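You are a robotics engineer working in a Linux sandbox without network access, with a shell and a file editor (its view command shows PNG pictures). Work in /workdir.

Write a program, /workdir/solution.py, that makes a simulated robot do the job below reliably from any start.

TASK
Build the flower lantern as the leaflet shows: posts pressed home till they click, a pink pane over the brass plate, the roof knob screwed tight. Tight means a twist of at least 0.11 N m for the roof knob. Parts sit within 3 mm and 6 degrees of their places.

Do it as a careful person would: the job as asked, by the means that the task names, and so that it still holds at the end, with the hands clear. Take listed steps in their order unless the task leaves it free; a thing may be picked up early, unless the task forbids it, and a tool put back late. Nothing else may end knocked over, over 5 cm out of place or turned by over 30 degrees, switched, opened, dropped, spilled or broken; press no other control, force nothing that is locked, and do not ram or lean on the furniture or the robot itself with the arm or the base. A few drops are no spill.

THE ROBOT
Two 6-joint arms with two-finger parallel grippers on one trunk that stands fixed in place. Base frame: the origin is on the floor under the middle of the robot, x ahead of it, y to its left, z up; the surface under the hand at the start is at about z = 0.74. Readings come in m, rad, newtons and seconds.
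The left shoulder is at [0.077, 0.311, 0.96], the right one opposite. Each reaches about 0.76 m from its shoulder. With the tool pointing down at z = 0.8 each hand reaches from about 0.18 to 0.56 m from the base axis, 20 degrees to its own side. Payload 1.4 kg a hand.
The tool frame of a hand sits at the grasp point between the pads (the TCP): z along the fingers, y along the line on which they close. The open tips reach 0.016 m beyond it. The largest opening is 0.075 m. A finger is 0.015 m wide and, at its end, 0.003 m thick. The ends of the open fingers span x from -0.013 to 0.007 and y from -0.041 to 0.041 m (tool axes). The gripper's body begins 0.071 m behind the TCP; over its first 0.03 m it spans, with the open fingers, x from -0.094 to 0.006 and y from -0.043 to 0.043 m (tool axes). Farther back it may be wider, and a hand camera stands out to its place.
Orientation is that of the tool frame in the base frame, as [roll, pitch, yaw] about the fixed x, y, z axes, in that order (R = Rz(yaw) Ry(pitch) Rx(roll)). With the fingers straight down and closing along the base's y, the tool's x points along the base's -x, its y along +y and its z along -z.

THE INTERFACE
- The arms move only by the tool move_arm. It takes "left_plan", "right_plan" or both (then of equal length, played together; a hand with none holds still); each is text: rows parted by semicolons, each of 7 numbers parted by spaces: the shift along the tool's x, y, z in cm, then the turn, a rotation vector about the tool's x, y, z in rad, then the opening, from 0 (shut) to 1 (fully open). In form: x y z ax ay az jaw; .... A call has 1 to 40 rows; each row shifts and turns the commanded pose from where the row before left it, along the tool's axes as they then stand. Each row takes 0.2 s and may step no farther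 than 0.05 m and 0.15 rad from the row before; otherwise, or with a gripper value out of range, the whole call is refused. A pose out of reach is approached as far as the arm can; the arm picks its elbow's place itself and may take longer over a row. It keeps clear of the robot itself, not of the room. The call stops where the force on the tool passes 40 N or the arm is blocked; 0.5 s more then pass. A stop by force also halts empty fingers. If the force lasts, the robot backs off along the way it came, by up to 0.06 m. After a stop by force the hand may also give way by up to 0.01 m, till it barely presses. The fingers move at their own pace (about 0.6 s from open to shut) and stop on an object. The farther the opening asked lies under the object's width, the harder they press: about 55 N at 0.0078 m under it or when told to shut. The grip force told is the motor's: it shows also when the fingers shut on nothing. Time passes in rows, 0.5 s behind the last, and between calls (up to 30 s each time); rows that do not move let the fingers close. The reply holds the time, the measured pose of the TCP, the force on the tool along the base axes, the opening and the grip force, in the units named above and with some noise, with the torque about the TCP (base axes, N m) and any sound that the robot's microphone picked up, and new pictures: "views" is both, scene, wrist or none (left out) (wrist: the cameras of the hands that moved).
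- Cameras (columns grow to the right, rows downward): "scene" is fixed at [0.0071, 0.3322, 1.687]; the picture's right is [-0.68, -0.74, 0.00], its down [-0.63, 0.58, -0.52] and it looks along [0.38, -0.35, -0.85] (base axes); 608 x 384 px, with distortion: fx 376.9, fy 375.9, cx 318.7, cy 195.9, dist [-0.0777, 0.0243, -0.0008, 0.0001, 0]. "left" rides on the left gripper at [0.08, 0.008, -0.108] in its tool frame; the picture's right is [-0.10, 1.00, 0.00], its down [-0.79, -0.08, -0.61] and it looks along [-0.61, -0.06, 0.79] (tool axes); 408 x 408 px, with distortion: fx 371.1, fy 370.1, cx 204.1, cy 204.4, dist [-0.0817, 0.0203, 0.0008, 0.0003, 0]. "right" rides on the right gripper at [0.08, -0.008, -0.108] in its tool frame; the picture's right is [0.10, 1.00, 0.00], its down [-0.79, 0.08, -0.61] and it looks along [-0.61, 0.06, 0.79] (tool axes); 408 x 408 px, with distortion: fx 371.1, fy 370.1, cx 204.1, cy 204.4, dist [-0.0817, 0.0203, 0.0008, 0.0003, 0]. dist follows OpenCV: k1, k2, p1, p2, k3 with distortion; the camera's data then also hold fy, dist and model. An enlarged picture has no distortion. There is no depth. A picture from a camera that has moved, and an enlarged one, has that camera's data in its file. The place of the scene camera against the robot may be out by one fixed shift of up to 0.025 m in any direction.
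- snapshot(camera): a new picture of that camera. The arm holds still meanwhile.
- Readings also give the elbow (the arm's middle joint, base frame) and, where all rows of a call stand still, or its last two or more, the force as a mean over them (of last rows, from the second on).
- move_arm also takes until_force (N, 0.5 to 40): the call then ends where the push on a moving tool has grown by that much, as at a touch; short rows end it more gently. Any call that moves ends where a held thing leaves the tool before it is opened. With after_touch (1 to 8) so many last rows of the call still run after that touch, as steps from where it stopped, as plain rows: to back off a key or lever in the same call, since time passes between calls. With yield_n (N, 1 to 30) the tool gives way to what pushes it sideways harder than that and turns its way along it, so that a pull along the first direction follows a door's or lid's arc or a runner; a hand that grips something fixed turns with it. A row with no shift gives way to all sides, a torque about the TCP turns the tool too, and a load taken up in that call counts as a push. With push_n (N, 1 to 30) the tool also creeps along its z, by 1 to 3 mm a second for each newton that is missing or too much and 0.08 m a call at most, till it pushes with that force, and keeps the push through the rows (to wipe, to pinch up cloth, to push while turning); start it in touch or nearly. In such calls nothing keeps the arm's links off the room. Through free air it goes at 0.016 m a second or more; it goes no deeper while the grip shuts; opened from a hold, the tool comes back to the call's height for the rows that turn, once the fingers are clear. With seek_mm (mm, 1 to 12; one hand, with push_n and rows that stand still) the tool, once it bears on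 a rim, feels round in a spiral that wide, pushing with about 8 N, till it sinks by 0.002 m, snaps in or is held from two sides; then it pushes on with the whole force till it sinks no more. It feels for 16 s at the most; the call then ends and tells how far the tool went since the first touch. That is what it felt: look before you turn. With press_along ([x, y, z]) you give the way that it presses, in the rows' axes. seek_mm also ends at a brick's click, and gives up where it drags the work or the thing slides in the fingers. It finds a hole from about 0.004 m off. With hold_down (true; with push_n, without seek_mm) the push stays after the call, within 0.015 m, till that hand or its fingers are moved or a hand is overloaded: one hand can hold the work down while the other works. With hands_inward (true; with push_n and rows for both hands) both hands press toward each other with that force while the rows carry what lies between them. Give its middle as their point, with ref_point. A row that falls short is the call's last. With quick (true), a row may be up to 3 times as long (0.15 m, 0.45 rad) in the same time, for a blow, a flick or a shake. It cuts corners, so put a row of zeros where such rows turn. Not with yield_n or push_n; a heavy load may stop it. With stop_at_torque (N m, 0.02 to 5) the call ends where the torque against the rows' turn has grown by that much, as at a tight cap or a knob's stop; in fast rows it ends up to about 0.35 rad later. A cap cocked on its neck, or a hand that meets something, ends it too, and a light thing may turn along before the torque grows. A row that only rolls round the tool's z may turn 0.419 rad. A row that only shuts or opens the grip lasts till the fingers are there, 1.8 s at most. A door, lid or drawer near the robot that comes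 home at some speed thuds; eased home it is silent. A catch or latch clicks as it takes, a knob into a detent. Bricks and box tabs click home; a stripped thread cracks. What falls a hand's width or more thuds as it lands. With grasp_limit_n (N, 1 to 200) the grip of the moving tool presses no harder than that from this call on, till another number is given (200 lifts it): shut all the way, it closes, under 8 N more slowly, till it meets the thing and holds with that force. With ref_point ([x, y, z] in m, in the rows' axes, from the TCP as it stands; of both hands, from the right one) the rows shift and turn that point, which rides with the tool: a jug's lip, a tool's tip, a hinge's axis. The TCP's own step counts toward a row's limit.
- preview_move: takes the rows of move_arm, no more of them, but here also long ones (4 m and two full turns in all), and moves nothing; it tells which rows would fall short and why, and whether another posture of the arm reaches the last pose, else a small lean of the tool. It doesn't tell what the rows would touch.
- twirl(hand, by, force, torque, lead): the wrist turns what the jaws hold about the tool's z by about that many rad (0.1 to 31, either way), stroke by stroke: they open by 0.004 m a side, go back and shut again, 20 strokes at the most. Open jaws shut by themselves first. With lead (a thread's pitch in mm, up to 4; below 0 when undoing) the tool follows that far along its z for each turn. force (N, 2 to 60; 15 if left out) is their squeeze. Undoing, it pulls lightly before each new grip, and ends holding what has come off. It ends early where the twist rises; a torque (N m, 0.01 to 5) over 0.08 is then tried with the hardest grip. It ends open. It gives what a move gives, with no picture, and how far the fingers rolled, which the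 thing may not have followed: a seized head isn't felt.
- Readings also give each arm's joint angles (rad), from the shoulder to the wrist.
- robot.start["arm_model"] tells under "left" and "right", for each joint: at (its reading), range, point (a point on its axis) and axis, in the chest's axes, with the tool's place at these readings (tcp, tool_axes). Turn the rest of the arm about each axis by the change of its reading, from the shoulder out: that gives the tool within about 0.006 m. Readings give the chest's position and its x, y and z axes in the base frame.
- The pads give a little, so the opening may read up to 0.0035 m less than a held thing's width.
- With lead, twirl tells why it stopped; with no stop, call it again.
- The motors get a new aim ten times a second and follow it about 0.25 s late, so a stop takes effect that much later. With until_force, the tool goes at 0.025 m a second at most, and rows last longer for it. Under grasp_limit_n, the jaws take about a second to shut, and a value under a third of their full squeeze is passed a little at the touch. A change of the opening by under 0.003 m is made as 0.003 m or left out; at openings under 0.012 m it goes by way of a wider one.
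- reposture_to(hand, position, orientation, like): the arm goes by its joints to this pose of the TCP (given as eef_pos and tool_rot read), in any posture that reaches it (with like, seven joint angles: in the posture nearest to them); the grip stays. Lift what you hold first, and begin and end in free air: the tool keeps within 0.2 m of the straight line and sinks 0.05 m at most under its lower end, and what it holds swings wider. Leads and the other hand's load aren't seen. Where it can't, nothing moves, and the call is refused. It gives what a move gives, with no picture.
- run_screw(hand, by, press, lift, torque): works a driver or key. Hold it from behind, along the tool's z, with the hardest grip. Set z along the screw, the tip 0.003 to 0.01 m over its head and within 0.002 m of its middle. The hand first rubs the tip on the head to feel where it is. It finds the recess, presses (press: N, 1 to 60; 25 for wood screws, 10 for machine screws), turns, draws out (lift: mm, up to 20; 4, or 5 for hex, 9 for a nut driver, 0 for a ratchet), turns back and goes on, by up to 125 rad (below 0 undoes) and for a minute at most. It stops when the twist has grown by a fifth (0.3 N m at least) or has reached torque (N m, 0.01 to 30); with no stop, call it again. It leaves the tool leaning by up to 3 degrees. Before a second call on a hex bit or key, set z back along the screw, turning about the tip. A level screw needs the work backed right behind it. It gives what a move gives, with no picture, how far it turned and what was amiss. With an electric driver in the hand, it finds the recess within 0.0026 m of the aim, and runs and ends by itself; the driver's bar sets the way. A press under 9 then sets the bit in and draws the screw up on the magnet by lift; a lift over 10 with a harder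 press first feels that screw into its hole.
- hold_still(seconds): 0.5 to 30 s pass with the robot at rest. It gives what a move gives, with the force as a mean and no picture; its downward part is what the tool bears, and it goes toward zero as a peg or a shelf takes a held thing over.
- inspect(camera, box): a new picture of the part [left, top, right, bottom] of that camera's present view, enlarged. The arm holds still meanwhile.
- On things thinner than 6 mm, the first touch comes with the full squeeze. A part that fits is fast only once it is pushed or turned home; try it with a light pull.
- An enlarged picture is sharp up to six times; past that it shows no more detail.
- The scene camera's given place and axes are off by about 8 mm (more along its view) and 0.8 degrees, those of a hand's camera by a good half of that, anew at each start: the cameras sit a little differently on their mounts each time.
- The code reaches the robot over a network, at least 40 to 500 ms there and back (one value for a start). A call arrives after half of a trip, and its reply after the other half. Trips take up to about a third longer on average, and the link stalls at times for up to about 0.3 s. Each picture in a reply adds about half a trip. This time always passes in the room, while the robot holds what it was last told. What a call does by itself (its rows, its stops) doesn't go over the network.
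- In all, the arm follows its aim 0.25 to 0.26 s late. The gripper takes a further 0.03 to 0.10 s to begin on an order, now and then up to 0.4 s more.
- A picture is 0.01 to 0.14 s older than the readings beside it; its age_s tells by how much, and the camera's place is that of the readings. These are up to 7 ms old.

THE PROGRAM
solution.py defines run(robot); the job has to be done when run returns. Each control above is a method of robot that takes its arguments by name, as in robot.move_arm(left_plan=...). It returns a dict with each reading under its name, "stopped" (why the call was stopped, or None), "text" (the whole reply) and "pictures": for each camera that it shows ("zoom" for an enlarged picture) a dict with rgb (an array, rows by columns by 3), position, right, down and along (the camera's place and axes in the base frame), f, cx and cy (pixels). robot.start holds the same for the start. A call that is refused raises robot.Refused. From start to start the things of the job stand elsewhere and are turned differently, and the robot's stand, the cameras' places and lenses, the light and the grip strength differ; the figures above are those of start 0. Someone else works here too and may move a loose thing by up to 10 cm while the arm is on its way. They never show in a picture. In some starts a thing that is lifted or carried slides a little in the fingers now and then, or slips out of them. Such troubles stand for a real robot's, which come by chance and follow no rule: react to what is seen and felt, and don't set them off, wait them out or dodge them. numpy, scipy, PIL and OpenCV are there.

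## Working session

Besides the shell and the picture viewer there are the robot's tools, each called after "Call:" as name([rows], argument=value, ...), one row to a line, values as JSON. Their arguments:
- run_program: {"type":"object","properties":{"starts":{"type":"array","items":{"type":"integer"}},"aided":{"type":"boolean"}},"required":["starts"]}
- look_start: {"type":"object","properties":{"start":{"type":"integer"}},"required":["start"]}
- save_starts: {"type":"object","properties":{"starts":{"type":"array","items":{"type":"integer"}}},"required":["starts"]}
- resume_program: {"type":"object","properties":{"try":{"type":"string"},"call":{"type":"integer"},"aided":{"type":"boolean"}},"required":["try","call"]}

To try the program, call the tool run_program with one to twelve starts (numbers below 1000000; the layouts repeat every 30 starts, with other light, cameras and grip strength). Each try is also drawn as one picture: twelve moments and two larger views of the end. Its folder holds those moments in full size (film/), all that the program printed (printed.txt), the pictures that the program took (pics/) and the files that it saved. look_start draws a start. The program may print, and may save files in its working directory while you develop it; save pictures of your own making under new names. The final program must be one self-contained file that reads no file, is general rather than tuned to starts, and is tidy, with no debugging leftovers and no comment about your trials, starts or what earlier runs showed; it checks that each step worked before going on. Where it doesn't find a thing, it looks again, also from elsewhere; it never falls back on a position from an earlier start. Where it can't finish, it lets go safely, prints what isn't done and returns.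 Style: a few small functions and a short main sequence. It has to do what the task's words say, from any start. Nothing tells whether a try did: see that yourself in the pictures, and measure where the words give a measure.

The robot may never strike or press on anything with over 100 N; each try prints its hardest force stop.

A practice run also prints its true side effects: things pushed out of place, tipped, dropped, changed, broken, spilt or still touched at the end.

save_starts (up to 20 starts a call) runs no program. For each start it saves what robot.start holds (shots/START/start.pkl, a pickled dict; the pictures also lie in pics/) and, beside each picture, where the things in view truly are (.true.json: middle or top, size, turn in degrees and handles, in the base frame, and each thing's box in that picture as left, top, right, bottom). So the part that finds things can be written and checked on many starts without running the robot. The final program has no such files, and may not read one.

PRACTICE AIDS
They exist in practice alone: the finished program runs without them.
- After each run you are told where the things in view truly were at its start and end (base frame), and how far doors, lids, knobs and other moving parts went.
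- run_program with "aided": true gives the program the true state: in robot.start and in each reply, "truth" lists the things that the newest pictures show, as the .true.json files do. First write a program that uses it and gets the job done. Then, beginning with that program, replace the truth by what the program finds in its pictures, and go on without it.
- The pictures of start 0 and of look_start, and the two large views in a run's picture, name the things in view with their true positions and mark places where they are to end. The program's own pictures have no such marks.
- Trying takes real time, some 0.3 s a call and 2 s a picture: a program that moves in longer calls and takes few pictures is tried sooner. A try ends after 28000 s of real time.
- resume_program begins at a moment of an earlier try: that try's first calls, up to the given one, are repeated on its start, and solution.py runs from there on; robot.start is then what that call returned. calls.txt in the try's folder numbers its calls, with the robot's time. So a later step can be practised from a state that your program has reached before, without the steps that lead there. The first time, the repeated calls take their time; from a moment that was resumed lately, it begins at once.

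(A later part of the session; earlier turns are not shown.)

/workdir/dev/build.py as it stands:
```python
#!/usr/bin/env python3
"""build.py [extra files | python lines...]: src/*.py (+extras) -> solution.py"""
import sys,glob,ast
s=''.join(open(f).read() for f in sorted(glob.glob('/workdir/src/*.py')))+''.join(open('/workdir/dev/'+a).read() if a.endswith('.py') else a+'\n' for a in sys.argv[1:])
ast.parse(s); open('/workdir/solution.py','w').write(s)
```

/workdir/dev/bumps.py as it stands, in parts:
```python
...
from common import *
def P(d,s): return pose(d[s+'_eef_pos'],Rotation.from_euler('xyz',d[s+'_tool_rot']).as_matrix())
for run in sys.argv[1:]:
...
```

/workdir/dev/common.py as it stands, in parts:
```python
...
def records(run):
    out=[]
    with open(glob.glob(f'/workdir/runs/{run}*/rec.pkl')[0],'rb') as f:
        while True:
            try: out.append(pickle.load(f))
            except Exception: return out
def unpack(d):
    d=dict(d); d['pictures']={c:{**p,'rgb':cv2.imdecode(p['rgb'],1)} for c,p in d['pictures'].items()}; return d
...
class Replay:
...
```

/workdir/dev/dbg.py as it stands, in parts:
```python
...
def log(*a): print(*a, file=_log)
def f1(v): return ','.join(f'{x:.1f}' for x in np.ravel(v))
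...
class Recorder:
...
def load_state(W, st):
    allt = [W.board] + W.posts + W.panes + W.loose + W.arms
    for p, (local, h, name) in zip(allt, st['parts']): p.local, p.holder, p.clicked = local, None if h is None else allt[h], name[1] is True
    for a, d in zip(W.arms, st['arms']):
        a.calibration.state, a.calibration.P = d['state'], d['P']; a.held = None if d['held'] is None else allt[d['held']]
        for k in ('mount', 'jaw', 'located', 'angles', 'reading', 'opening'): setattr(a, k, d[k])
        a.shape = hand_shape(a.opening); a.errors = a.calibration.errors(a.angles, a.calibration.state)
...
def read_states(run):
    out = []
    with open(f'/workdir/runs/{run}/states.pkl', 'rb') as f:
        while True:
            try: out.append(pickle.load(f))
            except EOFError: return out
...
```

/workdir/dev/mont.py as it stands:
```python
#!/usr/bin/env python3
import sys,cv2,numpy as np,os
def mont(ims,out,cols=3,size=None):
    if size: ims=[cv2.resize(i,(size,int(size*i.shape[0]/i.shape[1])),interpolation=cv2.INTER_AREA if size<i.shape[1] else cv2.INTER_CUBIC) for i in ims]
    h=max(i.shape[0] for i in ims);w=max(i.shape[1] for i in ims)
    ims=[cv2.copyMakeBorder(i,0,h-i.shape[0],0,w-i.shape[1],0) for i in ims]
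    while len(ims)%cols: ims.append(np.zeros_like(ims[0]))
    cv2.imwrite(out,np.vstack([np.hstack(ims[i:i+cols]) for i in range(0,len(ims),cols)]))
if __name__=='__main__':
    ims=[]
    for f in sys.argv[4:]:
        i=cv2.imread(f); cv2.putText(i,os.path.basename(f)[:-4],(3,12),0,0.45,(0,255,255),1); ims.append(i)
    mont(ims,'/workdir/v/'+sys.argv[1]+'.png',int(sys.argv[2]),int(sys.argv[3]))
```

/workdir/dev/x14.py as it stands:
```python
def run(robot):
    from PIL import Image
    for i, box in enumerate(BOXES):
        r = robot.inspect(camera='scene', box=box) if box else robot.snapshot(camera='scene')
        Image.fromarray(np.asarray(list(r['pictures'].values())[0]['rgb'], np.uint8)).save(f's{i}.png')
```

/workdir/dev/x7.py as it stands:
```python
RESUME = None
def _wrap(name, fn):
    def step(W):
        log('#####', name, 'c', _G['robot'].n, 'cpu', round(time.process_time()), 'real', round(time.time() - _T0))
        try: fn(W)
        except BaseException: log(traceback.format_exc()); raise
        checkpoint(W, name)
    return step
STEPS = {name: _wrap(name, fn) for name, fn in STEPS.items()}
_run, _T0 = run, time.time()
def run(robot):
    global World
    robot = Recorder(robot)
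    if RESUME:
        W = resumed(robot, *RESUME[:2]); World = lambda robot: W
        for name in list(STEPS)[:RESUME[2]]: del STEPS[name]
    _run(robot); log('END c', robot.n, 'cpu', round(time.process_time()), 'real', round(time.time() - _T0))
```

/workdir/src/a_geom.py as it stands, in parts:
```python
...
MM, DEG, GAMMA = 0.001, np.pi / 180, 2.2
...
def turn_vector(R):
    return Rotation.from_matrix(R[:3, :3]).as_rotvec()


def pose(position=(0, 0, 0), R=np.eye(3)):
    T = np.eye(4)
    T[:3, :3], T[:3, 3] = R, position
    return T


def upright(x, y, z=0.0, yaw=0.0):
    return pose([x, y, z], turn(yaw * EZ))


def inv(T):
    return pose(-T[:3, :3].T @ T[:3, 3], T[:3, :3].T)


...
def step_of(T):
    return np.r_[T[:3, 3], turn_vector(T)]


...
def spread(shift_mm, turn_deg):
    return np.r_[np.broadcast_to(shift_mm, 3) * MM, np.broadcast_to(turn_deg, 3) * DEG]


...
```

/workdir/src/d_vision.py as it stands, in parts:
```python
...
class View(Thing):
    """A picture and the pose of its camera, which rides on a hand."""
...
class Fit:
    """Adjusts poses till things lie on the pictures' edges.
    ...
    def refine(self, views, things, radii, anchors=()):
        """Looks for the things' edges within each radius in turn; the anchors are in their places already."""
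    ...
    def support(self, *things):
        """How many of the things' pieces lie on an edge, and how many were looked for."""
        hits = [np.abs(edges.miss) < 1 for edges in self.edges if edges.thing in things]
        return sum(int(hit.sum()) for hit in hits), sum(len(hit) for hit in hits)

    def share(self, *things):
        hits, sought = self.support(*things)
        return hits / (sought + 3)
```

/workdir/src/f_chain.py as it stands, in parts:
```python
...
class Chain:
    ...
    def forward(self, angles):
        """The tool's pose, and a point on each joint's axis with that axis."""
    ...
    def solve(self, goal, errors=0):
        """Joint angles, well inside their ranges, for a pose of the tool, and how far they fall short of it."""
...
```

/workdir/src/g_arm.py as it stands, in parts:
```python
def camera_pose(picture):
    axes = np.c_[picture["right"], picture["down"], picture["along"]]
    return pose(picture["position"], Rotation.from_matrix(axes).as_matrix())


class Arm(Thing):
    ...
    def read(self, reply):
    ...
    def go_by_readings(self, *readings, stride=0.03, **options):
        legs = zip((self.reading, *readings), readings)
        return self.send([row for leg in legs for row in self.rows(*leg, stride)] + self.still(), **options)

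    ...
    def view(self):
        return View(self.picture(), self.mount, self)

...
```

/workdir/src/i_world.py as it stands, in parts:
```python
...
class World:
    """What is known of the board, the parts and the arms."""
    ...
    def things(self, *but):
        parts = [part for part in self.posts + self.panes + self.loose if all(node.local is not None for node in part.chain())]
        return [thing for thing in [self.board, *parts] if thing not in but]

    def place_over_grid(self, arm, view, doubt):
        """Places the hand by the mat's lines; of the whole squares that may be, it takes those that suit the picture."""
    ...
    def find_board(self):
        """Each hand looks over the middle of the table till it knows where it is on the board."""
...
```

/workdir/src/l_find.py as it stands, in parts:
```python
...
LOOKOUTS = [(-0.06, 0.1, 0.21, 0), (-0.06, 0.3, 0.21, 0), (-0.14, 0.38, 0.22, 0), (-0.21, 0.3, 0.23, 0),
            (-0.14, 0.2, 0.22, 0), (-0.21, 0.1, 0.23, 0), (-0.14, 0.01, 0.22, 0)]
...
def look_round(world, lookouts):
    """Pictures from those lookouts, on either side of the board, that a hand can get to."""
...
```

View /workdir/v/a.png

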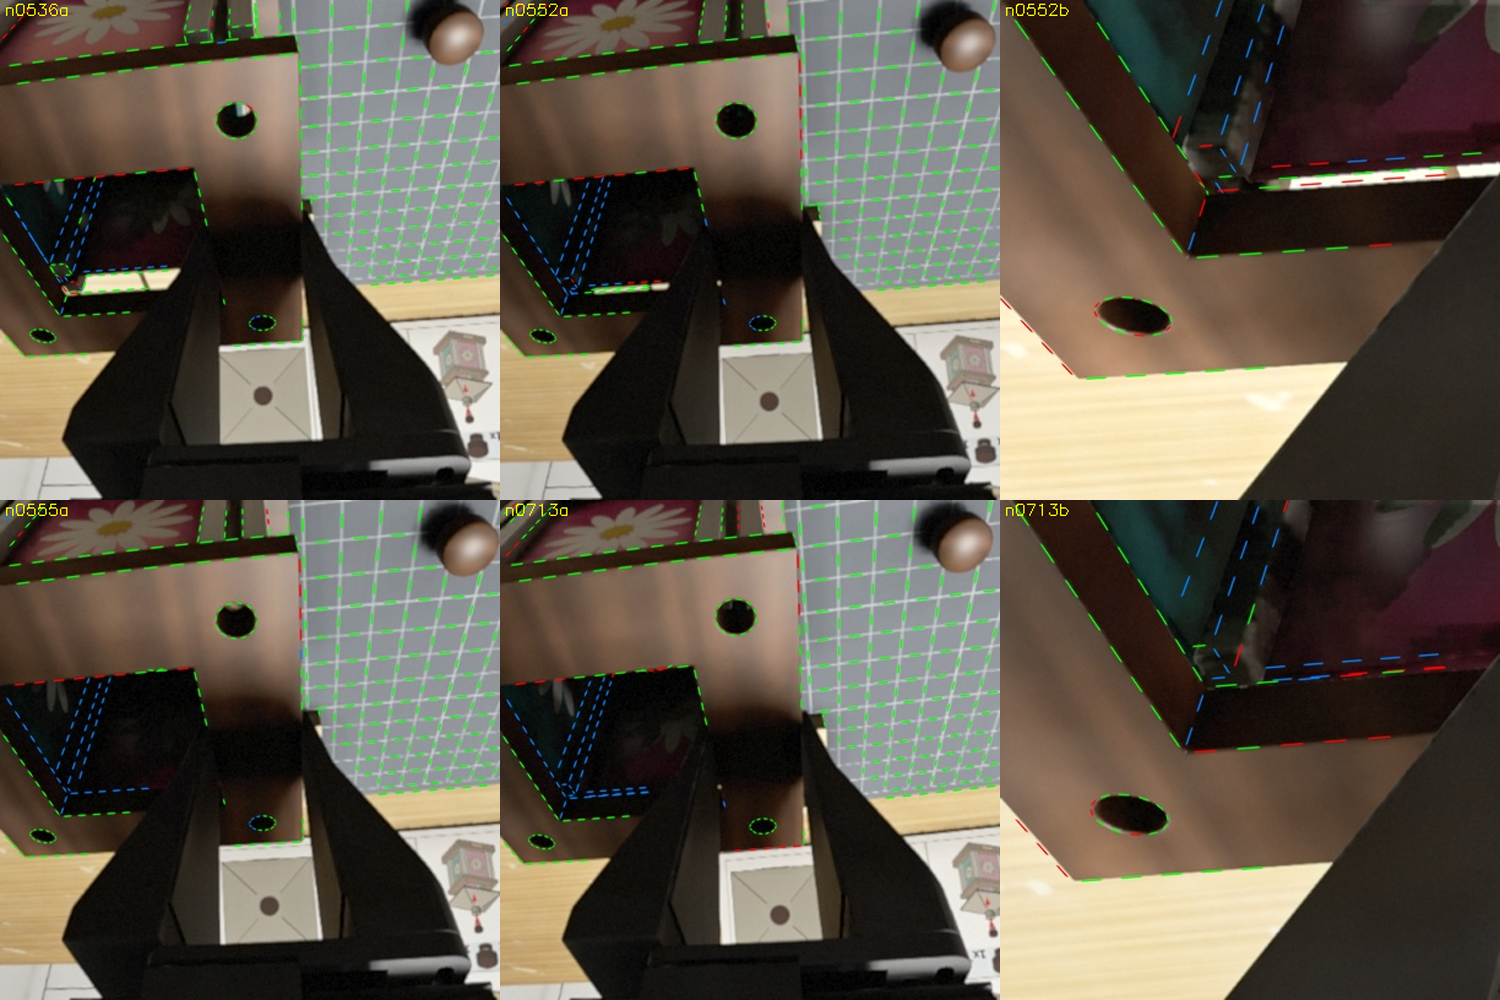

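```bash
cd /workdir/dev && sed -i 's/    for f in sys.argv\[4:\]:/    for f in filter(os.path.exists,sys.argv[4:]):/' mont.py && ./mont.py a 3 400 ../runs/036_start73/n0145a.jpg ../runs/036_start73/n0212a.jpg ../runs/036_start73/n0216a.jpg; grep -n 'look_round l' ../runs/036_start73/log.txt | head -8 | cut -c1-100;  python3 - <<'E'
from common import *
for run in ('036_start73','033_start43'):
  rec=records(run)
  for n in range(0,40):
    d=rec[n][2]
    if 'left_opening' in d and 'left_plan' in rec[n][1]: print(run,n,np.array(d['left_eef_pos'])*1e3,np.array(d['left_joint angles'])/DEG,d['left_wrist_force'],d['left_moment'])
E
```

```text
5:  n0012 look_round l board 195/199  2.2,3.5,-2.6,-0.2,0.2,0.2
6:  n0014 look_round l board 238/262  1.0,-2.9,-1.1,0.5,0.1,-0.2
7:  n0016 look_round l board 226/279  0.1,-2.8,0.3,0.5,-0.1,0.0
8:  n0018 look_round l board 351/398  0.2,-0.2,0.1,0.0,0.0,0.0
9:  n0020 look_round l board 333/372  -0.2,1.4,-0.1,-0.3,0.0,-0.1
10:  n0022 look_round l board 411/439  0.2,0.6,0.6,-0.2,0.0,0.2
11:  n0024 look_round l board 250/268  0.6,1.1,1.8,-0.3,0.2,0.1
134:  n0216 look_round l board 54/249 ADRIFT 0.0,0.0,0.0,0.0,0.0,0.0
036_start73 1 [250.4 419.4 991.6] [-26.81  -2.12   0.   103.99  77.92  90.3  -26.7 ] [-3.3, -1.3, -1.7] [0.05, -0.02, 0.03]
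036_start73 3 [280.  101.8 979.8] [35.52 15.99  0.   87.32 80.21 86.97 35.01] [-5.5, 3.4, -2.2] [-0.03, -0.03, -0.01]
036_start73 5 [245.3 419.1 989. ] [-27.27  -2.41   0.   105.02  77.98  90.41 -26.81] [-4.1, -1.7, -1.3] [0.04, 0.03, 0.04]
036_start73 9 [286.3  35.1 979.8] [44.4  27.62  0.   70.87 83.71 87.49 32.09] [-4.4, 5.7, -3.2] [-0.21, -0.21, 0.0]
036_start73 11 [ 244.   423.8 1003.2] [-27.27  -2.12   0.   101.59  81.07  91.9  -27.1 ] [2.6, 1.3, 1.7] [-0.01, 0.01, 0.02]
036_start73 12 [425.3 -11.4 965.8] [39.3  47.78  0.   39.3  79.18 95.63 35.7 ] [-7.2, 6.1, -2.9] [-0.07, 0.0, -0.04]
036_start73 14 [435.1 192.2 960.8] [14.78 31.    0.   68.7  74.31 90.53 13.01] [4.0, -0.1, 1.1] [0.02, -0.03, 0.05]
036_start73 16 [350.8 278.  969.8] [ 4.01  9.28  0.   96.2  69.61 89.73  1.38] [5.5, -0.3, 0.7] [0.05, 0.06, 0.06]
036_start73 18 [283.9 192.3 980. ] [ 22.52  -1.89   0.   105.83  69.9   90.13  19.31] [3.6, -2.2, 1.4] [-0.04, 0.03, -0.02]
036_start73 20 [352.7  88.9 968.1] [32.49 22.29  0.   79.81 71.68 90.3  29.79] [-6.2, 3.6, -2.0] [-0.04, -0.04, -0.07]
036_start73 22 [275.1 -20.9 982.8] [51.22 26.81  0.   70.42 77.12 90.01 48.59] [-3.9, 4.8, -1.8] [-0.04, 0.02, -0.04]
036_start73 24 [ 344.5 -112.6  980.2] [ 56.72  47.21   0.    37.82  77.41 105.71  52.6 ] [-4.0, 8.8, -3.7] [-0.02, 0.05, -0.06]
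036_start73 26 [267.4 433.  989.2] [-26.87  -3.72   0.   105.48  71.39  90.99 -29.68] [-3.2, -1.0, -1.5] [0.02, -0.06, 0.06]
033_start43 1 [250.4 420.5 989.2] [-26.99  -1.78   0.   104.39  77.58  90.3  -27.1 ] [2.5, 2.9, 1.8] [0.0, -0.02, -0.02]
033_start43 3 [282.6 100.1 982. ] [35.52 16.62  0.   86.   80.79 87.2  35.18] [-3.6, 2.9, -2.4] [0.0, -0.04, -0.05]
033_start43 5 [244.9 418.4 990.6] [-27.22  -2.58   0.   104.79  78.38  90.3  -26.81] [-2.8, -1.6, -0.6] [0.03, 0.02, 0.04]
033_start43 9 [291.5  -2.1 976.6] [47.9  33.    0.   62.91 83.48 87.61 32.77] [0.4, 0.6, -1.8] [-0.44, -0.45, -0.01]
033_start43 11 [ 235.1  432.4 1019.5] [-28.48  -2.18   0.    98.32  84.8   94.31 -27.67] [-1.2, -2.7, -2.6] [0.01, -0.07, 0.06]
033_start43 12 [260.8 -29.2 987.6] [51.62 30.71  0.   64.4  82.91 84.91 47.78] [-3.6, 5.7, -2.9] [0.0, -0.05, 0.0]
033_start43 14 [257.9 177.6 981.5] [ 24.98   0.57   0.   104.11  76.09  86.4   22.52] [-1.7, -0.8, -1.8] [0.04, 0.04, 0.04]
033_start43 16 [433.8 181.3 962.7] [16.62 26.13  0.   75.4  67.49 91.27 14.09] [-5.6, -0.1, -2.3] [-0.05, -0.03, 0.04]
033_start43 18 [448.4 -42.  973. ] [40.51 52.71  0.   29.68 77.01 96.49 37.18] [-8.8, 8.8, -7.1] [-0.65, -0.78, -0.13]
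033_start43 20 [ 254.   445.3 1040.4] [-26.99  -1.2    0.    92.42  85.03  96.72 -30.6 ] [-2.5, -0.9, -2.2] [-0.02, -0.09, 0.02]
033_start43 23 [271.1 431.1 989.7] [-26.53  -1.89   0.   103.82  72.88  90.41 -30.42] [0.6, 0.5, 0.5] [0.04, 0.07, 0.03]
033_start43 33 [278.6  75.2 949. ] [39.3  15.13  0.   94.6  68.53 86.52 35.98] [-3.8, 2.6, -1.3] [0.0, -0.05, 0.0]
033_start43 35 [320.2 300.2 970.3] [ -1.2    2.12   0.   103.99  68.7   89.9    6.47] [-3.4, 0.5, -1.8] [-0.01, -0.04, 0.03]
033_start43 37 [491.4  78.9 920.9] [25.78 53.11  0.   39.99 75.97 91.9  22.57] [-10.3, 5.7, -2.0] [-0.01, -0.03, -0.04]
033_start43 39 [268.6 430.2 996.1] [-26.13  -2.98   0.   103.42  73.68  91.21 -29.62] [0.8, 1.3, 1.2] [0.02, 0.02, 0.03]
```

View /workdir/v/a.png

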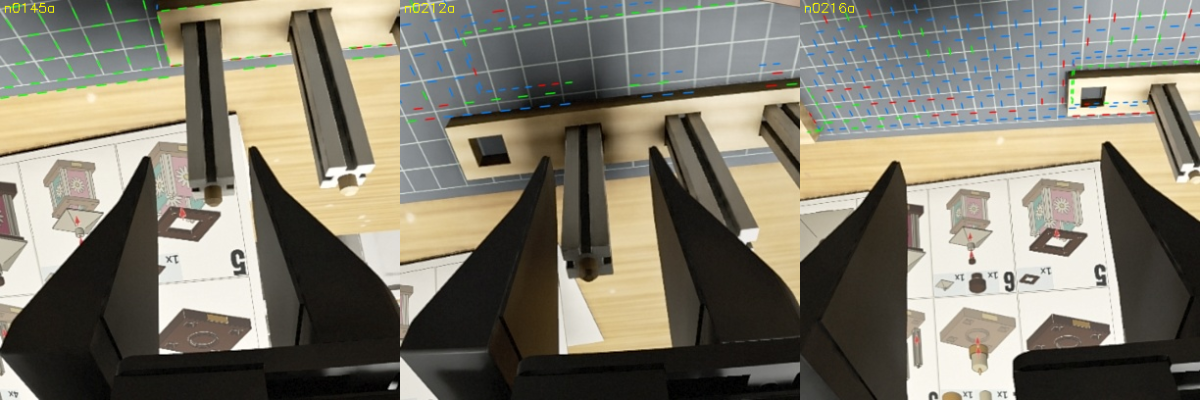

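```bash
cd /workdir/dev && cat > t36.py <<'E'
"""t36.py RUN side: reading against the pose seen, in the robot's true frame"""
from common import *
run=os.path.basename(glob.glob(f'/workdir/runs/{sys.argv[1]}*')[0]); k=int(sys.argv[2])
rec=records(run); R=Replay(run); W=World(R)
def tr(r):
    c=r.get('truth'); return [] if not c else c['things'] if isinstance(c,dict) else c
b=[t for r in rec[:40] for t in tr(r[2]) if t['name'].endswith('base')][0]; B=upright(*b['centre'][:2],0.748)
S=[(n,st) for n,t,st in read_states(run) if t=='look']; last=None
for (n,st) in S:
    load_state(W,st); arm=W.arms[k]
    if n+1>=len(rec) or arm.side not in rec[n+1][2]['pictures'] or not arm.located: continue
    if last is not None and np.abs(arm.angles-last).max()<.1: continue
    last=arm.angles
    v=View(unpack(rec[n+1][2])['pictures'][arm.side],arm.mount,arm); T0=arm.local
    fit=Fit({arm:spread(5,1.5)},W.things()).refine([v],[W.board],(8,4,2))
    if fit.share(W.board)<.6:
        arm.local=T0; ok=W.place_over_grid(arm,v,np.diag(spread(30,6)**2)); fit=Fit({arm:spread(10,3)},W.things()).refine([v],W.things(),(6,3,2))
    T=B@arm.local; q,_=arm.joints.solve(T); d=rec[n][2]
    print(n,'%d/%d'%fit.support(W.board),'q',f1(arm.angles/DEG),'dq',f1((q-arm.angles)/DEG),'dp',f1((T[:3,3]-arm.reading[:3,3])/MM),'dr',f1(turn_vector(inv(arm.reading)@T)/DEG),'M',f1(np.linalg.norm(d.get(arm.side+'_moment',0))))
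E
python3 t36.py 036_start73 0
```

```text
12 195/199 q 39.3,47.8,39.3,79.2,95.6,35.7 dq -1.6,7.6,-11.8,6.0,-0.0,0.8 dp 1.3,15.9,-7.1 dr -3.6,4.3,-1.9 M 0.1
14 237/262 q 14.8,31.0,68.7,74.3,90.5,13.0 dq -1.0,6.0,-8.6,8.2,0.0,1.8 dp -0.5,5.8,-1.4 dr -1.5,5.5,-2.7 M 0.1
16 226/279 q 4.0,9.3,96.2,69.6,89.7,1.4 dq -0.6,5.1,-5.3,5.8,-0.3,2.1 dp -0.7,0.2,-0.6 dr 0.0,5.6,-2.6 M 0.1
18 351/398 q 22.5,-1.9,105.8,69.9,90.1,19.3 dq -2.1,4.5,-3.6,4.8,-0.2,0.5 dp 0.4,8.1,-1.5 dr -1.9,5.4,-2.6 M 0.1
20 333/372 q 32.5,22.3,79.8,71.7,90.3,29.8 dq -2.1,4.7,-5.6,6.9,0.2,0.7 dp 2.4,13.3,-2.2 dr -3.2,5.0,-2.7 M 0.1
22 411/439 q 51.2,26.8,70.4,77.1,90.0,48.6 dq -2.5,3.6,-4.1,6.5,0.3,-0.1 dp 7.3,18.8,-4.5 dr -4.9,3.6,-2.4 M 0.1
24 250/268 q 56.7,47.2,37.8,77.4,105.7,52.6 dq -2.3,5.0,-7.4,7.7,-0.2,0.1 dp 8.6,21.7,-11.8 dr -5.0,3.4,-0.8 M 0.1
145 62/67 q 33.0,39.4,75.7,33.5,105.0,26.6 dq -1.5,4.2,-6.0,7.3,-0.5,0.9 dp 1.1,13.4,-13.0 dr -2.8,4.9,-0.8 M 0.1
150 59/60 q 31.0,48.5,72.9,26.3,105.1,25.1 dq -1.3,4.7,-7.3,8.4,-0.5,0.9 dp 0.2,11.8,-13.7 dr -2.6,5.1,-0.6 M 0.1
195 198/208 q 48.9,50.8,54.4,43.7,69.7,-38.9 dq -1.8,5.2,-7.8,9.9,-0.5,0.3 dp 2.7,21.3,-17.7 dr 3.7,5.1,-4.5 M 0.1
212 143/149 q 22.2,60.9,30.7,72.6,93.5,19.2 dq -1.2,9.8,-3.2,12.5,-0.3,1.3 dp -28.3,20.7,-39.3 dr -4.3,12.1,-1.8 M 0.1
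216 37/251 q 39.4,51.5,31.1,77.5,95.3,36.3 dq -2.3,21.5,-3.6,7.6,-0.7,1.6 dp 9.8,14.0,-6.0 dr -4.3,5.8,-3.1 M 0.9
218 206/207 q 13.7,30.9,67.8,81.9,93.1,11.2 dq -0.9,6.2,-9.0,3.3,-0.0,1.8 dp 0.7,4.4,0.6 dr -1.2,5.4,-2.4 M 0.0
220 197/201 q 4.2,9.6,95.8,69.3,90.4,2.0 dq -0.6,5.2,-5.4,5.9,-0.2,2.0 dp -0.3,1.1,-0.5 dr -0.1,5.7,-2.6 M 0.1
222 344/347 q 22.8,-1.8,105.5,70.3,90.1,19.5 dq -2.1,4.5,-3.6,4.9,-0.1,0.5 dp 0.7,8.7,-1.2 dr -2.0,5.3,-2.5 M 0.1
224 348/354 q 32.7,21.3,80.8,71.4,90.0,29.9 dq -2.2,4.5,-5.3,6.6,0.1,0.5 dp 2.7,13.4,-2.4 dr -3.0,4.8,-2.6 M 0.1
226 397/413 q 50.9,27.6,68.8,78.1,89.6,48.3 dq -2.5,3.6,-4.1,6.5,0.4,-0.0 dp 7.6,18.8,-4.7 dr -4.8,3.6,-2.5 M 0.1
228 326/330 q 56.4,46.0,39.8,76.5,105.7,52.7 dq -2.3,4.6,-6.6,7.6,-0.2,0.1 dp 8.5,21.4,-11.7 dr -5.0,3.4,-0.8 M 0.1
246 231/238 q 25.2,52.1,42.4,78.0,89.9,22.4 dq -1.2,9.0,-14.9,7.2,0.3,1.4 dp -1.9,11.6,-4.9 dr -2.5,5.0,-2.6 M 0.3
248 202/208 q 0.0,17.1,89.7,69.3,90.4,-27.3 dq -0.3,5.3,-6.4,6.6,-0.3,2.4 dp -1.2,-1.0,-0.5 dr 2.8,4.9,-2.7 M 0.1
250 356/363 q 24.8,6.0,110.0,58.2,90.2,-8.4 dq -2.0,4.5,-4.2,5.4,-0.0,0.6 dp -0.4,9.6,-1.1 dr 0.8,5.7,-2.5 M 0.1
252 366/382 q 45.8,26.2,82.0,65.3,89.9,73.1 dq -2.7,3.6,-4.1,6.5,0.3,-0.1 dp 7.1,19.6,-6.0 dr -5.9,1.4,-2.6 M 0.0
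```

```bash
cd /workdir/dev && sed -i "s/b=\[t for r in rec\[:40\].*/bb=[t for r in rec[:40] for t in tr(r[2]) if t['name'].endswith('base')]; B=upright(*(bb[0]['centre'][:2] if bb else eval(sys.argv[3])),0.748)/" t36.py; python3 - <<'E'
from common import *
rec=records('036_start73'); print([t['centre'] for r in rec[:40] for t in (r[2].get('truth') or {'things':[]})['things'] if t['name'].endswith('base')][0]) if isinstance(rec[0][2]['truth'],dict) else print([t['centre'] for t in rec[0][2]['truth'] if t['name'].endswith('base')])
E
python3 t36.py 033_start43 0 "(0.493,-0.1)" ; python3 t36.py 036_start73 1 | head -12
```

```text
[[0.493, -0.1, 0.763]]
12 421/436 q 51.6,30.7,64.4,82.9,84.9,47.8 dq -2.6,3.9,-4.8,2.2,0.6,0.3 dp 8.7,18.1,-3.7 dr -4.8,3.5,-3.1 M 0.1
14 361/407 q 25.0,0.6,104.1,76.1,86.4,22.5 dq -2.2,4.5,-3.5,4.7,0.2,0.5 dp 2.3,8.8,0.4 dr -2.2,5.0,-3.0 M 0.1
16 249/269 q 16.6,26.1,75.4,67.5,91.3,14.1 dq -0.9,5.2,-6.9,7.4,-0.1,1.7 dp -1.4,4.6,-3.0 dr -1.6,5.5,-2.5 M 0.1
18 190/192 q 40.5,52.7,29.7,77.0,96.5,37.2 dq -1.7,7.7,-2.2,8.1,-0.1,0.8 dp -7.8,25.0,-31.9 dr -6.5,7.8,-1.3 M 1.0
33 412/437 q 39.3,15.1,94.6,68.5,86.5,36.0 dq -2.7,3.9,-3.9,5.9,0.5,0.2 dp 5.0,15.4,-1.2 dr -3.7,4.4,-3.1 M 0.1
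35 225/270 q -1.2,2.1,104.0,68.7,89.9,6.5 dq -0.3,4.9,-4.4,4.9,-0.3,2.6 dp 0.1,-1.5,-0.8 dr -0.5,5.3,-2.8 M 0.1
37 202/216 q 25.8,53.1,40.0,76.0,91.9,22.6 dq -1.5,10.1,-12.5,9.2,-0.2,1.3 dp -12.6,17.5,-19.8 dr -3.8,8.8,-2.4 M 0.1
27 236/263 q 13.3,36.0,61.8,80.4,88.2,12.5 dq 0.4,2.0,-3.5,3.0,1.7,0.5 dp 0.9,-2.4,1.9 dr 2.0,0.9,0.3 M 0.1
29 216/248 q -14.7,34.5,64.8,79.3,88.3,-14.6 dq 0.7,2.0,-3.5,2.9,1.1,1.1 dp 0.9,1.4,2.4 dr 0.7,1.7,0.5 M 0.1
31 227/303 q -29.1,23.5,79.9,75.8,88.5,-29.6 dq 1.0,1.6,-2.5,2.5,0.9,1.4 dp 1.3,3.9,2.4 dr -0.1,2.0,0.5 M 0.0
33 326/387 q -21.1,1.6,102.9,73.8,89.1,-22.2 dq 0.8,1.4,-1.6,1.7,0.8,1.2 dp 0.5,2.0,1.5 dr 0.2,1.7,0.4 M 0.0
35 354/405 q -1.0,12.7,93.0,72.6,88.9,-1.3 dq 0.3,1.6,-2.3,2.1,1.2,0.7 dp 1.3,-1.2,2.2 dr 1.2,1.5,0.4 M 0.1
37 463/498 q 21.5,1.9,103.3,73.5,88.4,21.1 dq 0.0,1.2,-1.4,1.6,1.8,0.2 dp 1.3,-5.0,0.8 dr 2.2,0.7,0.3 M 0.0
39 383/394 q 28.8,24.3,77.5,76.3,87.9,28.9 dq 0.0,1.5,-2.3,2.4,2.1,0.3 dp 2.3,-5.2,0.6 dr 2.5,0.3,0.3 M 0.1
41 171/213 q 47.1,7.4,143.3,9.4,94.5,-14.7 dq -1.1,0.6,-0.7,1.9,1.3,-0.8 dp 3.2,-10.3,-0.3 dr 1.2,2.3,0.1 M 0.1
46 88/105 q 46.2,16.0,142.6,1.3,94.7,-16.0 dq -0.9,0.4,-0.8,2.2,1.5,-0.8 dp 2.6,-9.9,0.0 dr 1.1,2.3,-0.0 M 0.0
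72 76/77 q 24.7,50.3,68.0,50.1,87.4,-5.0 dq 0.3,1.5,-2.9,3.1,1.8,0.3 dp -0.7,-4.1,-0.4 dr 1.5,1.9,0.3 M 0.1
74 156/160 q 12.5,35.7,89.7,47.7,96.0,56.8 dq 0.4,1.3,-2.5,2.9,1.6,0.4 dp -0.3,-2.4,0.4 dr 2.3,-0.4,-0.2 M 0.1
80 105/105 q 11.7,42.0,91.8,39.6,96.8,56.1 dq 0.1,1.2,-2.6,3.2,1.7,0.5 dp 0.2,-4.1,0.8 dr 2.4,-0.4,0.2 M 0.1
```

```bash
cd /workdir/dev && cat > x15.py <<'E'
def run(robot):
    robot = Recorder(robot); W = World(robot); W.find_board(); arm = W.arms[0]
    for _ in range(1): look_round(W, LOOKOUTS[3:5])
    W.arms[1].go_by_readings(W.arms[1].home)
    def at(q):
        q = np.array(q) * DEG; arm.go_by_readings(arm.joints.forward(q)[0]); v = arm.view(); T0 = arm.local
        fit = Fit({arm: spread(5, 1.5)}, W.things()).refine([v], [W.board], (8, 4, 2))
        if fit.share(W.board) < .6:
            arm.local = T0; W.place_over_grid(arm, v, np.diag(spread(30, 6) ** 2)); fit = Fit({arm: spread(10, 3)}, W.things()).refine([v], [W.board], (6, 3, 2))
        log('c', robot.n, 'q', f1(arm.angles / DEG), '%d/%d' % fit.support(W.board), 'off', f1((arm.T[:3, 3] - T0[:3, 3]) / MM), f1(turn_vector(arm.T[:3, :3] @ T0[:3, :3].T) / DEG), 'F', f1(arm.force), 'M', arm.reply['left_moment'], 'z', arm.reading[2, 3])
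        arm.local = T0
    at([30, 30, 70, 70, 90, 0])
    for e in (55, 45, 40, 35, 31, 28, 35, 45): at([30, 48, e, 65, 90, -30])
    for s in (52, 56, 60): at([30, s, 31, 65, 90, -30])
    for w in (70, 74, 78): at([30, 56, 31, w, 90, -30])
    at([30, 30, 70, 70, 90, 0]); at([30, 56, 31, 70, 90, -30])
    arm.go_by_readings(arm.home); at([30, 56, 31, 70, 90, -30])
E
./build.py dbg.py tr.py x7.py x15.py
```

```text
(no output)
```

Call:
run_program(starts=[73])

```text
start 73: the program ran to its end; ended at 98 s after 58 calls; force stops 0; side effects: none; picture: runs/038_start73/film.png
truly, at the start (base frame, m): candle cup middle [0.279, -0.124, 0.754], turned 175.0 degrees; battery candle middle [0.468, -0.203, 0.778], turned -105.0 degrees; flower pane middle [0.536, -0.252, 0.797], turned 0.0 degrees; flower pane middle [0.536, -0.312, 0.797], turned 0.0 degrees; flower pane middle [0.536, -0.432, 0.797], turned 0.0 degrees; flower pane middle [0.536, -0.372, 0.797], turned 0.0 degrees; top frame middle [0.425, 0.224, 0.753], turned -13.0 degrees; lantern roof middle [0.396, -0.497, 0.781], turned -23.0 degrees; lantern post middle [0.553, 0.23, 0.807], turned -90.0 degrees; lantern post middle [0.553, 0.17, 0.807], turned -90.0 degrees; lantern post middle [0.553, 0.11, 0.807], turned -90.0 degrees; lantern post middle [0.553, 0.05, 0.807], turned -90.0 degrees; roof knob middle [0.302, -0.036, 0.762], turned 49.0 degrees; lantern base middle [0.493, -0.1, 0.763], turned -90.0 degrees; work board middle [0.448, -0.1, 0.753], turned -90.0 degrees
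truly, at the end (base frame, m): candle cup middle [0.279, -0.124, 0.754], turned 175.0 degrees; battery candle middle [0.468, -0.203, 0.778], turned -105.0 degrees; flower pane middle [0.536, -0.252, 0.797], turned 0.0 degrees; flower pane middle [0.536, -0.312, 0.797], turned 0.0 degrees; flower pane middle [0.536, -0.432, 0.797], turned 0.0 degrees; flower pane middle [0.536, -0.372, 0.797], turned 0.0 degrees; top frame middle [0.425, 0.224, 0.753], turned -13.0 degrees; lantern roof middle [0.396, -0.497, 0.781], turned -23.0 degrees; lantern post middle [0.553, 0.23, 0.807], turned -90.0 degrees; lantern post middle [0.553, 0.17, 0.807], turned -90.0 degrees; lantern post middle [0.553, 0.11, 0.807], turned -90.0 degrees; lantern post middle [0.553, 0.05, 0.807], turned -90.0 degrees; roof knob middle [0.302, -0.036, 0.762], turned 49.0 degrees; lantern base middle [0.493, -0.1, 0.763], turned -90.0 degrees; work board middle [0.448, -0.1, 0.753], turned -90.0 degrees; lantern leaflet middle [0.774, -0.126, 0.873], turned -83.0 degrees
```

```bash
cd /workdir/dev && ./lg 038 . 60 190
```

```text
  n0004 find_board l board 0/0 ADRIFT 0,0,0,0,0,0
  n0007 find_board r board 415/436  19.5,94.4,1.2,2.6,-.2,.3
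  n0010 find_board l board 386/408  -.5,14.5,1.8,-3.4,4.5,-2.8
  n0012 look_round l board 357/407  5.9,-2.3,1.8,.2,.4,-.1
  n0014 look_round l board 327/366  .3,1.0,-.8,-.1,.1,-.1
  n0017 look_round r board 325/384  -2.7,4.1,0,-1.3,-.2,-.1
  n0019 look_round r board 354/408  -.1,.1,-.8,0,0,-.1
c 23 q 30.7,29.4,70.3,70.1,89.5,.1 310/331 off -1.5,-.4,.5 -.1,.3,-.1 F -4.9,4.4,-2.2 M [-.03, -.04, -.04] z .964
c 25 q 30.0,48.2,55.0,65.0,90.1,-29.4 209/210 off -2.6,-.8,.5 -.2,.5,-.3 F 3.8,-2.2,.7 M [-.01, -.02, .04] z .8953
c 27 q 30.0,47.6,46.0,64.2,90.1,-30.1 101/109 off -4.2,.6,-.5 0,.4,-.2 F 2.5,-2.0,1.0 M [.03, -.03, .07] z .9454
c 29 q 30.0,47.7,41.0,64.6,90.2,-30.1 92/110 off -5.1,1.8,-3.1 -.2,.7,-.4 F 8.9,-5.5,2.2 M [.06, .04, -.01] z .972
c 31 q 30.1,47.6,35.4,64.4,90.1,-30.1 52/80 off 1.4,2.6,-.2 .3,.3,-.1 F -7.9,4.6,-4.1 M [.03, -.07, .01] z 1.0054
c 33 q 30.0,48.0,31.3,64.7,90.0,-30.2 25/76 off -.1,-.2,-2.1 -.4,.7,0 F -8.5,5.1,-4.6 M [-.02, -.09, .02] z 1.0245
c 35 q 29.9,48.2,27.8,65.0,89.9,-30.2 69/70 off -12.0,3.4,-3.9 .2,.6,-.5 F -6.3,2.5,-3.4 M [-.04, -.07, -.01] z 1.0426
c 37 q 30.1,48.0,35.5,65.0,89.8,-29.9 74/74 off -7.6,3.5,-5.1 0,.9,-.4 F 7.4,-3.7,3.0 M [.01, .06, -.04] z .9996
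c 39 q 30.1,49.4,42.5,66.7,89.9,-29.7 106/120 off -4.8,1.1,-2.0 -.1,.6,-.2 F 10.4,-6.1,2.9 M [0, .04, .01] z .9462
c 41 q 30.0,50.0,34.2,62.8,90.2,-29.9 75/77 off -8.7,2.5,-.5 -.2,.1,-.4 F -9.5,5.2,-4.3 M [-.03, -.07, -.02] z .992
c 43 q 30.0,57.0,28.6,66.3,90.0,-30.0 61/62 off -13.2,6.3,-6.2 0,1.0,-.5 F -8.1,4.6,-2.2 M [-.03, -.06, -.02] z .9525
c 45 q 29.9,59.1,33.2,64.3,89.8,-30.0 74/77 off -10.4,2.8,-4.2 .2,.7,-.4 F 8.0,-4.8,1.8 M [.03, .06, 0] z .9093
c 47 q 30.1,55.5,32.2,69.5,89.9,-30.0 89/97 off -9.2,3.7,-3.8 -.1,.6,-.3 F 8.3,-4.5,1.5 M [.02, .02, -.01] z .9426
c 49 q 30.0,55.6,31.3,73.2,90.0,-30.0 119/124 off -10.1,3.3,-3.3 -.1,.6,-.3 F 1.5,-.5,1.8 M [-.07, .02, -.02] z .9434
c 51 q 30.1,55.2,32.1,75.0,89.9,-30.0 133/135 off -6.7,2.3,-3.9 -.3,.1,-.2 F -9.3,4.1,-2.7 M [-.31, -.42, .03] z .9418
c 53 q 30.1,30.5,68.4,74.5,90.4,-.3 303/325 off 10.6,-7.9,14.8 -1.9,-3.3,-.3 F .7,-1.0,2.4 M [.05, .05, -.05] z .9651
c 55 q 30.0,54.1,35.7,66.4,90.2,-29.4 89/93 off -11.1,3.4,-8.4 .8,1.8,-.3 F -10.5,5.2,-2.8 M [-.01, -.06, .07] z .9399
c 58 q 29.8,55.8,30.3,69.7,89.8,-29.7 120/121 off -23.7,12.0,-36.0 3.1,6.3,-.1 F -9.0,5.5,-2.0 M [0, -.07, .05] z .9507
```

```bash
cd /workdir/dev && cat > t37.py <<'E'
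"""t37.py RUN...: how far the arm moved between a move's reply and the snapshot after it"""
from common import *
def P(d,s): return pose(d[s+'_eef_pos'],Rotation.from_euler('xyz',d[s+'_tool_rot']).as_matrix())
for run in sys.argv[1:]:
    rec=records(run); st=rec[0][2]; M={s:inv(P(st,s))@camera_pose(st['pictures'][s]) for s in('left','right')}; last=st; out=[]; al=[]
    for n,(name,kw,d) in enumerate(rec):
        if name=='snapshot' and kw['camera'] in d['pictures'] and kw['camera'] in M:
            s=kw['camera']; T=camera_pose(d['pictures'][s])@inv(M[s]); e=step_of(inv(P(last,s))@T); al.append(np.linalg.norm(e[:3])/MM)
            if al[-1]>1.5: out.append(f"c{n}{s[0]} {al[-1]:.0f}mm {np.linalg.norm(e[3:])/DEG:.1f}d")
        if 'left_opening' in d: last=d
    print(run[-3:],np.percentile(al,[50,90,99]),len(out),'; '.join(out[:10]))
    keys=[k for k in rec[[r[0] for r in rec].index('snapshot')][2]]
print(keys, {k:v for k,v in rec[[r[0] for r in rec].index('snapshot')][2]['pictures']['left'].items() if k!='rgb'})
E
python3 t37.py 038 036_start73 033_start43 036_start{60,62,65,74,82,87,100,109} 035_start61
```

```text
038 [1.28 1.93 2.93] 8 c29l 2mm 0.1d; c37l 3mm 0.4d; c43l 2mm 0.3d; c45l 3mm 0.3d; c49l 2mm 0.1d; c51l 2mm 0.1d; c55l 2mm 0.3d; c58l 2mm 0.1d
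t73 [0.42 1.59 3.44] 8 c154l 2mm 0.1d; c163l 2mm 0.0d; c174l 2mm 0.1d; c184l 2mm 0.1d; c187l 2mm 0.0d; c190l 2mm 0.1d; c196l 2mm 0.1d; c217l 7mm 1.2d
t43 [0.42 0.65 1.63] 2 c19l 2mm 0.4d; c38l 2mm 0.3d
t60 [0.48 1.45 1.72] 15 c144r 2mm 0.1d; c148r 2mm 0.1d; c186l 2mm 0.2d; c194l 2mm 0.2d; c225l 2mm 0.2d; c248l 2mm 0.1d; c294l 2mm 0.1d; c325l 2mm 0.2d; c339l 2mm 0.1d; c342l 2mm 0.1d
t62 [0.45 1.48 1.92] 14 c173l 2mm 0.3d; c178l 2mm 0.2d; c196l 2mm 0.2d; c199l 2mm 0.2d; c204l 2mm 0.2d; c251l 2mm 0.2d; c257l 2mm 0.2d; c260l 2mm 0.2d; c295l 2mm 0.1d; c309l 2mm 0.2d
t65 [0.69 2.12 2.48] 40 c40l 2mm 0.2d; c50l 2mm 0.1d; c140l 2mm 0.1d; c145l 2mm 0.1d; c148l 2mm 0.2d; c156l 2mm 0.1d; c162l 2mm 0.1d; c165l 2mm 0.1d; c172l 3mm 0.2d; c183l 2mm 0.1d
t74 [0.77 1.66 1.89] 25 c165l 2mm 0.2d; c168l 2mm 0.1d; c175l 2mm 0.1d; c199l 2mm 0.1d; c203l 2mm 0.1d; c209l 2mm 0.1d; c212l 2mm 0.1d; c218l 2mm 0.1d; c244l 2mm 0.0d; c248l 2mm 0.1d
t82 [0.49 1.42 2.4 ] 19 c123l 2mm 0.1d; c221l 2mm 0.1d; c226l 2mm 0.1d; c230l 3mm 0.2d; c236l 2mm 0.1d; c239l 3mm 0.1d; c245l 2mm 0.2d; c270l 2mm 0.1d; c280l 2mm 0.1d; c291l 2mm 0.2d
t87 [0.51 1.86 2.16] 23 c156l 2mm 0.0d; c160l 2mm 0.1d; c163l 2mm 0.1d; c168l 2mm 0.1d; c197l 2mm 0.1d; c200l 2mm 0.1d; c205l 2mm 0.1d; c209l 2mm 0.1d; c216l 2mm 0.1d; c219l 2mm 0.1d
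100 [0.48 1.63 2.05] 28 c209r 2mm 0.2d; c211r 2mm 0.4d; c258l 2mm 0.1d; c265l 2mm 0.2d; c268l 2mm 0.1d; c275l 2mm 0.2d; c301l 3mm 0.2d; c305l 2mm 0.2d; c309l 2mm 0.1d; c314l 2mm 0.1d
109 [0.44 1.7  1.97] 19 c60l 2mm 0.1d; c68l 2mm 0.1d; c108l 2mm 0.1d; c152l 2mm 0.1d; c159l 2mm 0.0d; c166l 2mm 0.1d; c169l 2mm 0.1d; c203l 2mm 0.1d; c209l 2mm 0.1d; c212l 2mm 0.1d
t61 [0.75 2.08 2.29] 23 c63r 2mm 0.1d; c105l 2mm 0.1d; c148l 3mm 0.1d; c154l 2mm 0.1d; c157l 2mm 0.1d; c161l 2mm 0.1d; c190l 2mm 0.1d; c194l 2mm 0.1d; c198l 2mm 0.0d; c201l 2mm 0.1d
['stopped', 'text', 'taken', 'truth', 'pictures'] {'position': array([0.21, 0.11, 1.1 ]), 'right': array([ 0.1 ,  0.99, -0.02]), 'down': array([ 0.83, -0.07,  0.55]), 'along': array([ 0.54, -0.07, -0.84]), 'f': 371.1, 'cx': 204.1, 'cy': 204.4, 'fy': 370.1, 'dist': array([-0.08,  0.02,  0.  ,  0.  ,  0.  ]), 'model': 'radial', 'age_s': 0.028}
```

```bash
cd /workdir/dev && cat > x15.py <<'E'
def run(robot):
    robot = Recorder(robot); W = World(robot); W.find_board(); arm = W.arms[0]
    for _ in range(1): look_round(W, LOOKOUTS[3:5])
    W.arms[1].go_by_readings(W.arms[1].home)
    def at(q, n=4):
        q = np.array(q) * DEG; arm.go_by_readings(arm.joints.forward(q)[0]); pics = []
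        for i in range(n):
            pics.append((arm.view(), arm.reply['time_s'], arm.angles)); arm.read(robot.hold_still(seconds=0.5 if i < 2 else 2))
        for v, t, a in pics:
            T0 = arm.local
            fit = Fit({arm: spread(5, 1.5)}, W.things()).refine([v], [W.board], (8, 4, 2))
            if fit.share(W.board) < .6:
                arm.local = T0; W.place_over_grid(arm, v, np.diag(spread(30, 6) ** 2)); fit = Fit({arm: spread(10, 3)}, W.things()).refine([v], [W.board], (6, 3, 2))
            log('t', t, 'q', f1(a / DEG), '%d/%d' % fit.support(W.board), 'off', f1((arm.T[:3, 3] - T0[:3, 3]) / MM), f1(turn_vector(arm.T[:3, :3] @ T0[:3, :3].T) / DEG))
            arm.local = T0
    for e in (31, 40, 48):
        arm.go_by_readings(arm.home); arm.read(robot.hold_still(seconds=3)); at([30, 56 - (e - 31) / 2, e, 70, 90, -30]); at([30, 30, 70, 70, 90, 0])
E
./build.py dbg.py tr.py x7.py x15.py
```

```text
(no output)
```

Call:
run_program(starts=[73])

```text
start 73: the program ran to its end; ended at 155 s after 81 calls; force stops 0; side effects: none; picture: runs/039_start73/film.png
truly, at the start (base frame, m): candle cup middle [0.279, -0.124, 0.754], turned 175.0 degrees; battery candle middle [0.468, -0.203, 0.778], turned -105.0 degrees; flower pane middle [0.536, -0.252, 0.797], turned 0.0 degrees; flower pane middle [0.536, -0.312, 0.797], turned 0.0 degrees; flower pane middle [0.536, -0.432, 0.797], turned 0.0 degrees; flower pane middle [0.536, -0.372, 0.797], turned 0.0 degrees; top frame middle [0.425, 0.224, 0.753], turned -13.0 degrees; lantern roof middle [0.396, -0.497, 0.781], turned -23.0 degrees; lantern post middle [0.553, 0.23, 0.807], turned -90.0 degrees; lantern post middle [0.553, 0.17, 0.807], turned -90.0 degrees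; lantern post middle [0.553, 0.11, 0.807], turned -90.0 degrees; lantern post middle [0.553, 0.05, 0.807], turned -90.0 degrees; roof knob middle [0.302, -0.036, 0.762], turned 49.0 degrees; lantern base middle [0.493, -0.1, 0.763], turned -90.0 degrees; work board middle [0.448, -0.1, 0.753], turned -90.0 degrees
truly, at the end (base frame, m): candle cup middle [0.279, -0.124, 0.754], turned 175.0 degrees; battery candle middle [0.468, -0.203, 0.778], turned -105.0 degrees; flower pane middle [0.536, -0.252, 0.797], turned 0.0 degrees; flower pane middle [0.536, -0.312, 0.797], turned 0.0 degrees; flower pane middle [0.536, -0.432, 0.797], turned 0.0 degrees; flower pane middle [0.536, -0.372, 0.797], turned 0.0 degrees; top frame middle [0.425, 0.224, 0.753], turned -13.0 degrees; lantern roof middle [0.396, -0.497, 0.781], turned -23.0 degrees; lantern post middle [0.553, 0.23, 0.807], turned -90.0 degrees; lantern post middle [0.553, 0.17, 0.807], turned -90.0 degrees; lantern post middle [0.553, 0.11, 0.807], turned -90.0 degrees; lantern post middle [0.553, 0.05, 0.807], turned -90.0 degrees; roof knob middle [0.302, -0.036, 0.762], turned 49.0 degrees; lantern base middle [0.493, -0.1, 0.763], turned -90.0 degrees; work board middle [0.448, -0.1, 0.753], turned -90.0 degrees
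```

```bash
cd /workdir/dev && ./lg 039 '^t ' 60 190
```

```text
t 56.5 q 29.5,55.8,31.3,68.3,90.1,-29.7 114/118 off -22.8,11.2,-34.0 2.9,6.0,-.1
t 58.5 q 29.5,56.2,31.1,69.2,90.1,-29.7 81/91 off -10.1,4.9,-3.2 -.2,.5,-.2
t 60.5 q 29.5,56.2,31.0,69.2,90.1,-29.7 80/91 off -10.0,4.9,-3.2 -.2,.5,-.2
t 63.9 q 29.5,56.2,31.0,69.2,90.1,-29.7 80/91 off -10.0,4.8,-3.2 -.2,.5,-.2
t 70.5 q 30.5,29.9,69.1,71.9,90.1,-.4 285/297 off 13.3,-8.4,19.9 -2.3,-3.9,-.1
t 72.5 q 30.4,29.9,69.4,71.5,90.1,-.4 319/337 off -1.3,-.4,.6 0,.3,-.1
t 74.4 q 30.4,29.9,69.5,71.5,90.1,-.4 319/337 off -1.4,-.4,.5 0,.3,-.1
t 78.0 q 30.4,29.9,69.5,71.5,90.1,-.4 319/337 off -1.5,-.4,.4 0,.3,-.1
t 93.5 q 30.2,52.3,37.8,71.2,90.0,-29.3 150/152 off -7.7,2.7,-6.7 .4,1.5,0
t 95.6 q 30.2,52.0,39.0,71.2,90.0,-29.5 139/141 off -5.9,1.8,-2.6 0,.7,-.1
t 97.5 q 30.2,52.0,39.0,71.2,90.0,-29.5 139/141 off -5.9,1.7,-2.3 0,.7,-.1
t 101.0 q 30.2,52.0,39.0,71.2,90.0,-29.5 138/141 off -5.7,1.6,-2.0 -.1,.6,-.1
t 107.7 q 30.0,29.7,69.9,69.6,90.0,-.8 303/322 off -2.1,-2.1,.6 -.1,.3,-.4
t 109.7 q 30.0,29.7,70.3,69.7,90.0,-.8 304/323 off -2.1,-1.9,.5 -.1,.3,-.3
t 112.0 q 30.0,29.7,70.3,69.7,90.0,-.8 302/322 off -2.2,-1.8,.5 -.1,.3,-.3
t 115.4 q 30.0,29.7,70.4,69.7,90.0,-.8 303/322 off -2.3,-1.7,.4 -.1,.3,-.3
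t 130.5 q 30.0,47.8,47.7,70.0,89.8,-29.8 202/204 off -3.6,.5,.1 -.2,.5,-.1
t 132.6 q 30.0,47.8,47.6,70.0,89.8,-29.8 188/205 off -3.4,.5,.1 -.2,.5,-.1
t 134.5 q 30.0,47.8,47.6,70.0,89.8,-29.8 202/203 off -3.5,.4,.1 -.2,.5,-.1
t 137.9 q 30.0,47.8,47.5,70.1,89.8,-29.8 202/203 off -3.4,.4,.1 -.2,.5,-.1
t 143.9 q 30.0,30.4,69.3,71.2,90.0,-.8 313/331 off -2.2,-2.1,-.2 -.1,.4,-.3
t 145.9 q 30.0,30.4,69.3,71.2,90.0,-.8 314/332 off -2.2,-2.0,-.2 -.1,.4,-.2
t 147.9 q 29.9,30.4,69.3,71.2,90.0,-.8 315/333 off -2.2,-1.9,-.1 -.1,.4,-.2
t 151.3 q 29.9,30.4,69.4,71.2,90.0,-.8 315/333 off -2.2,-1.8,0 -.1,.4,-.2
```

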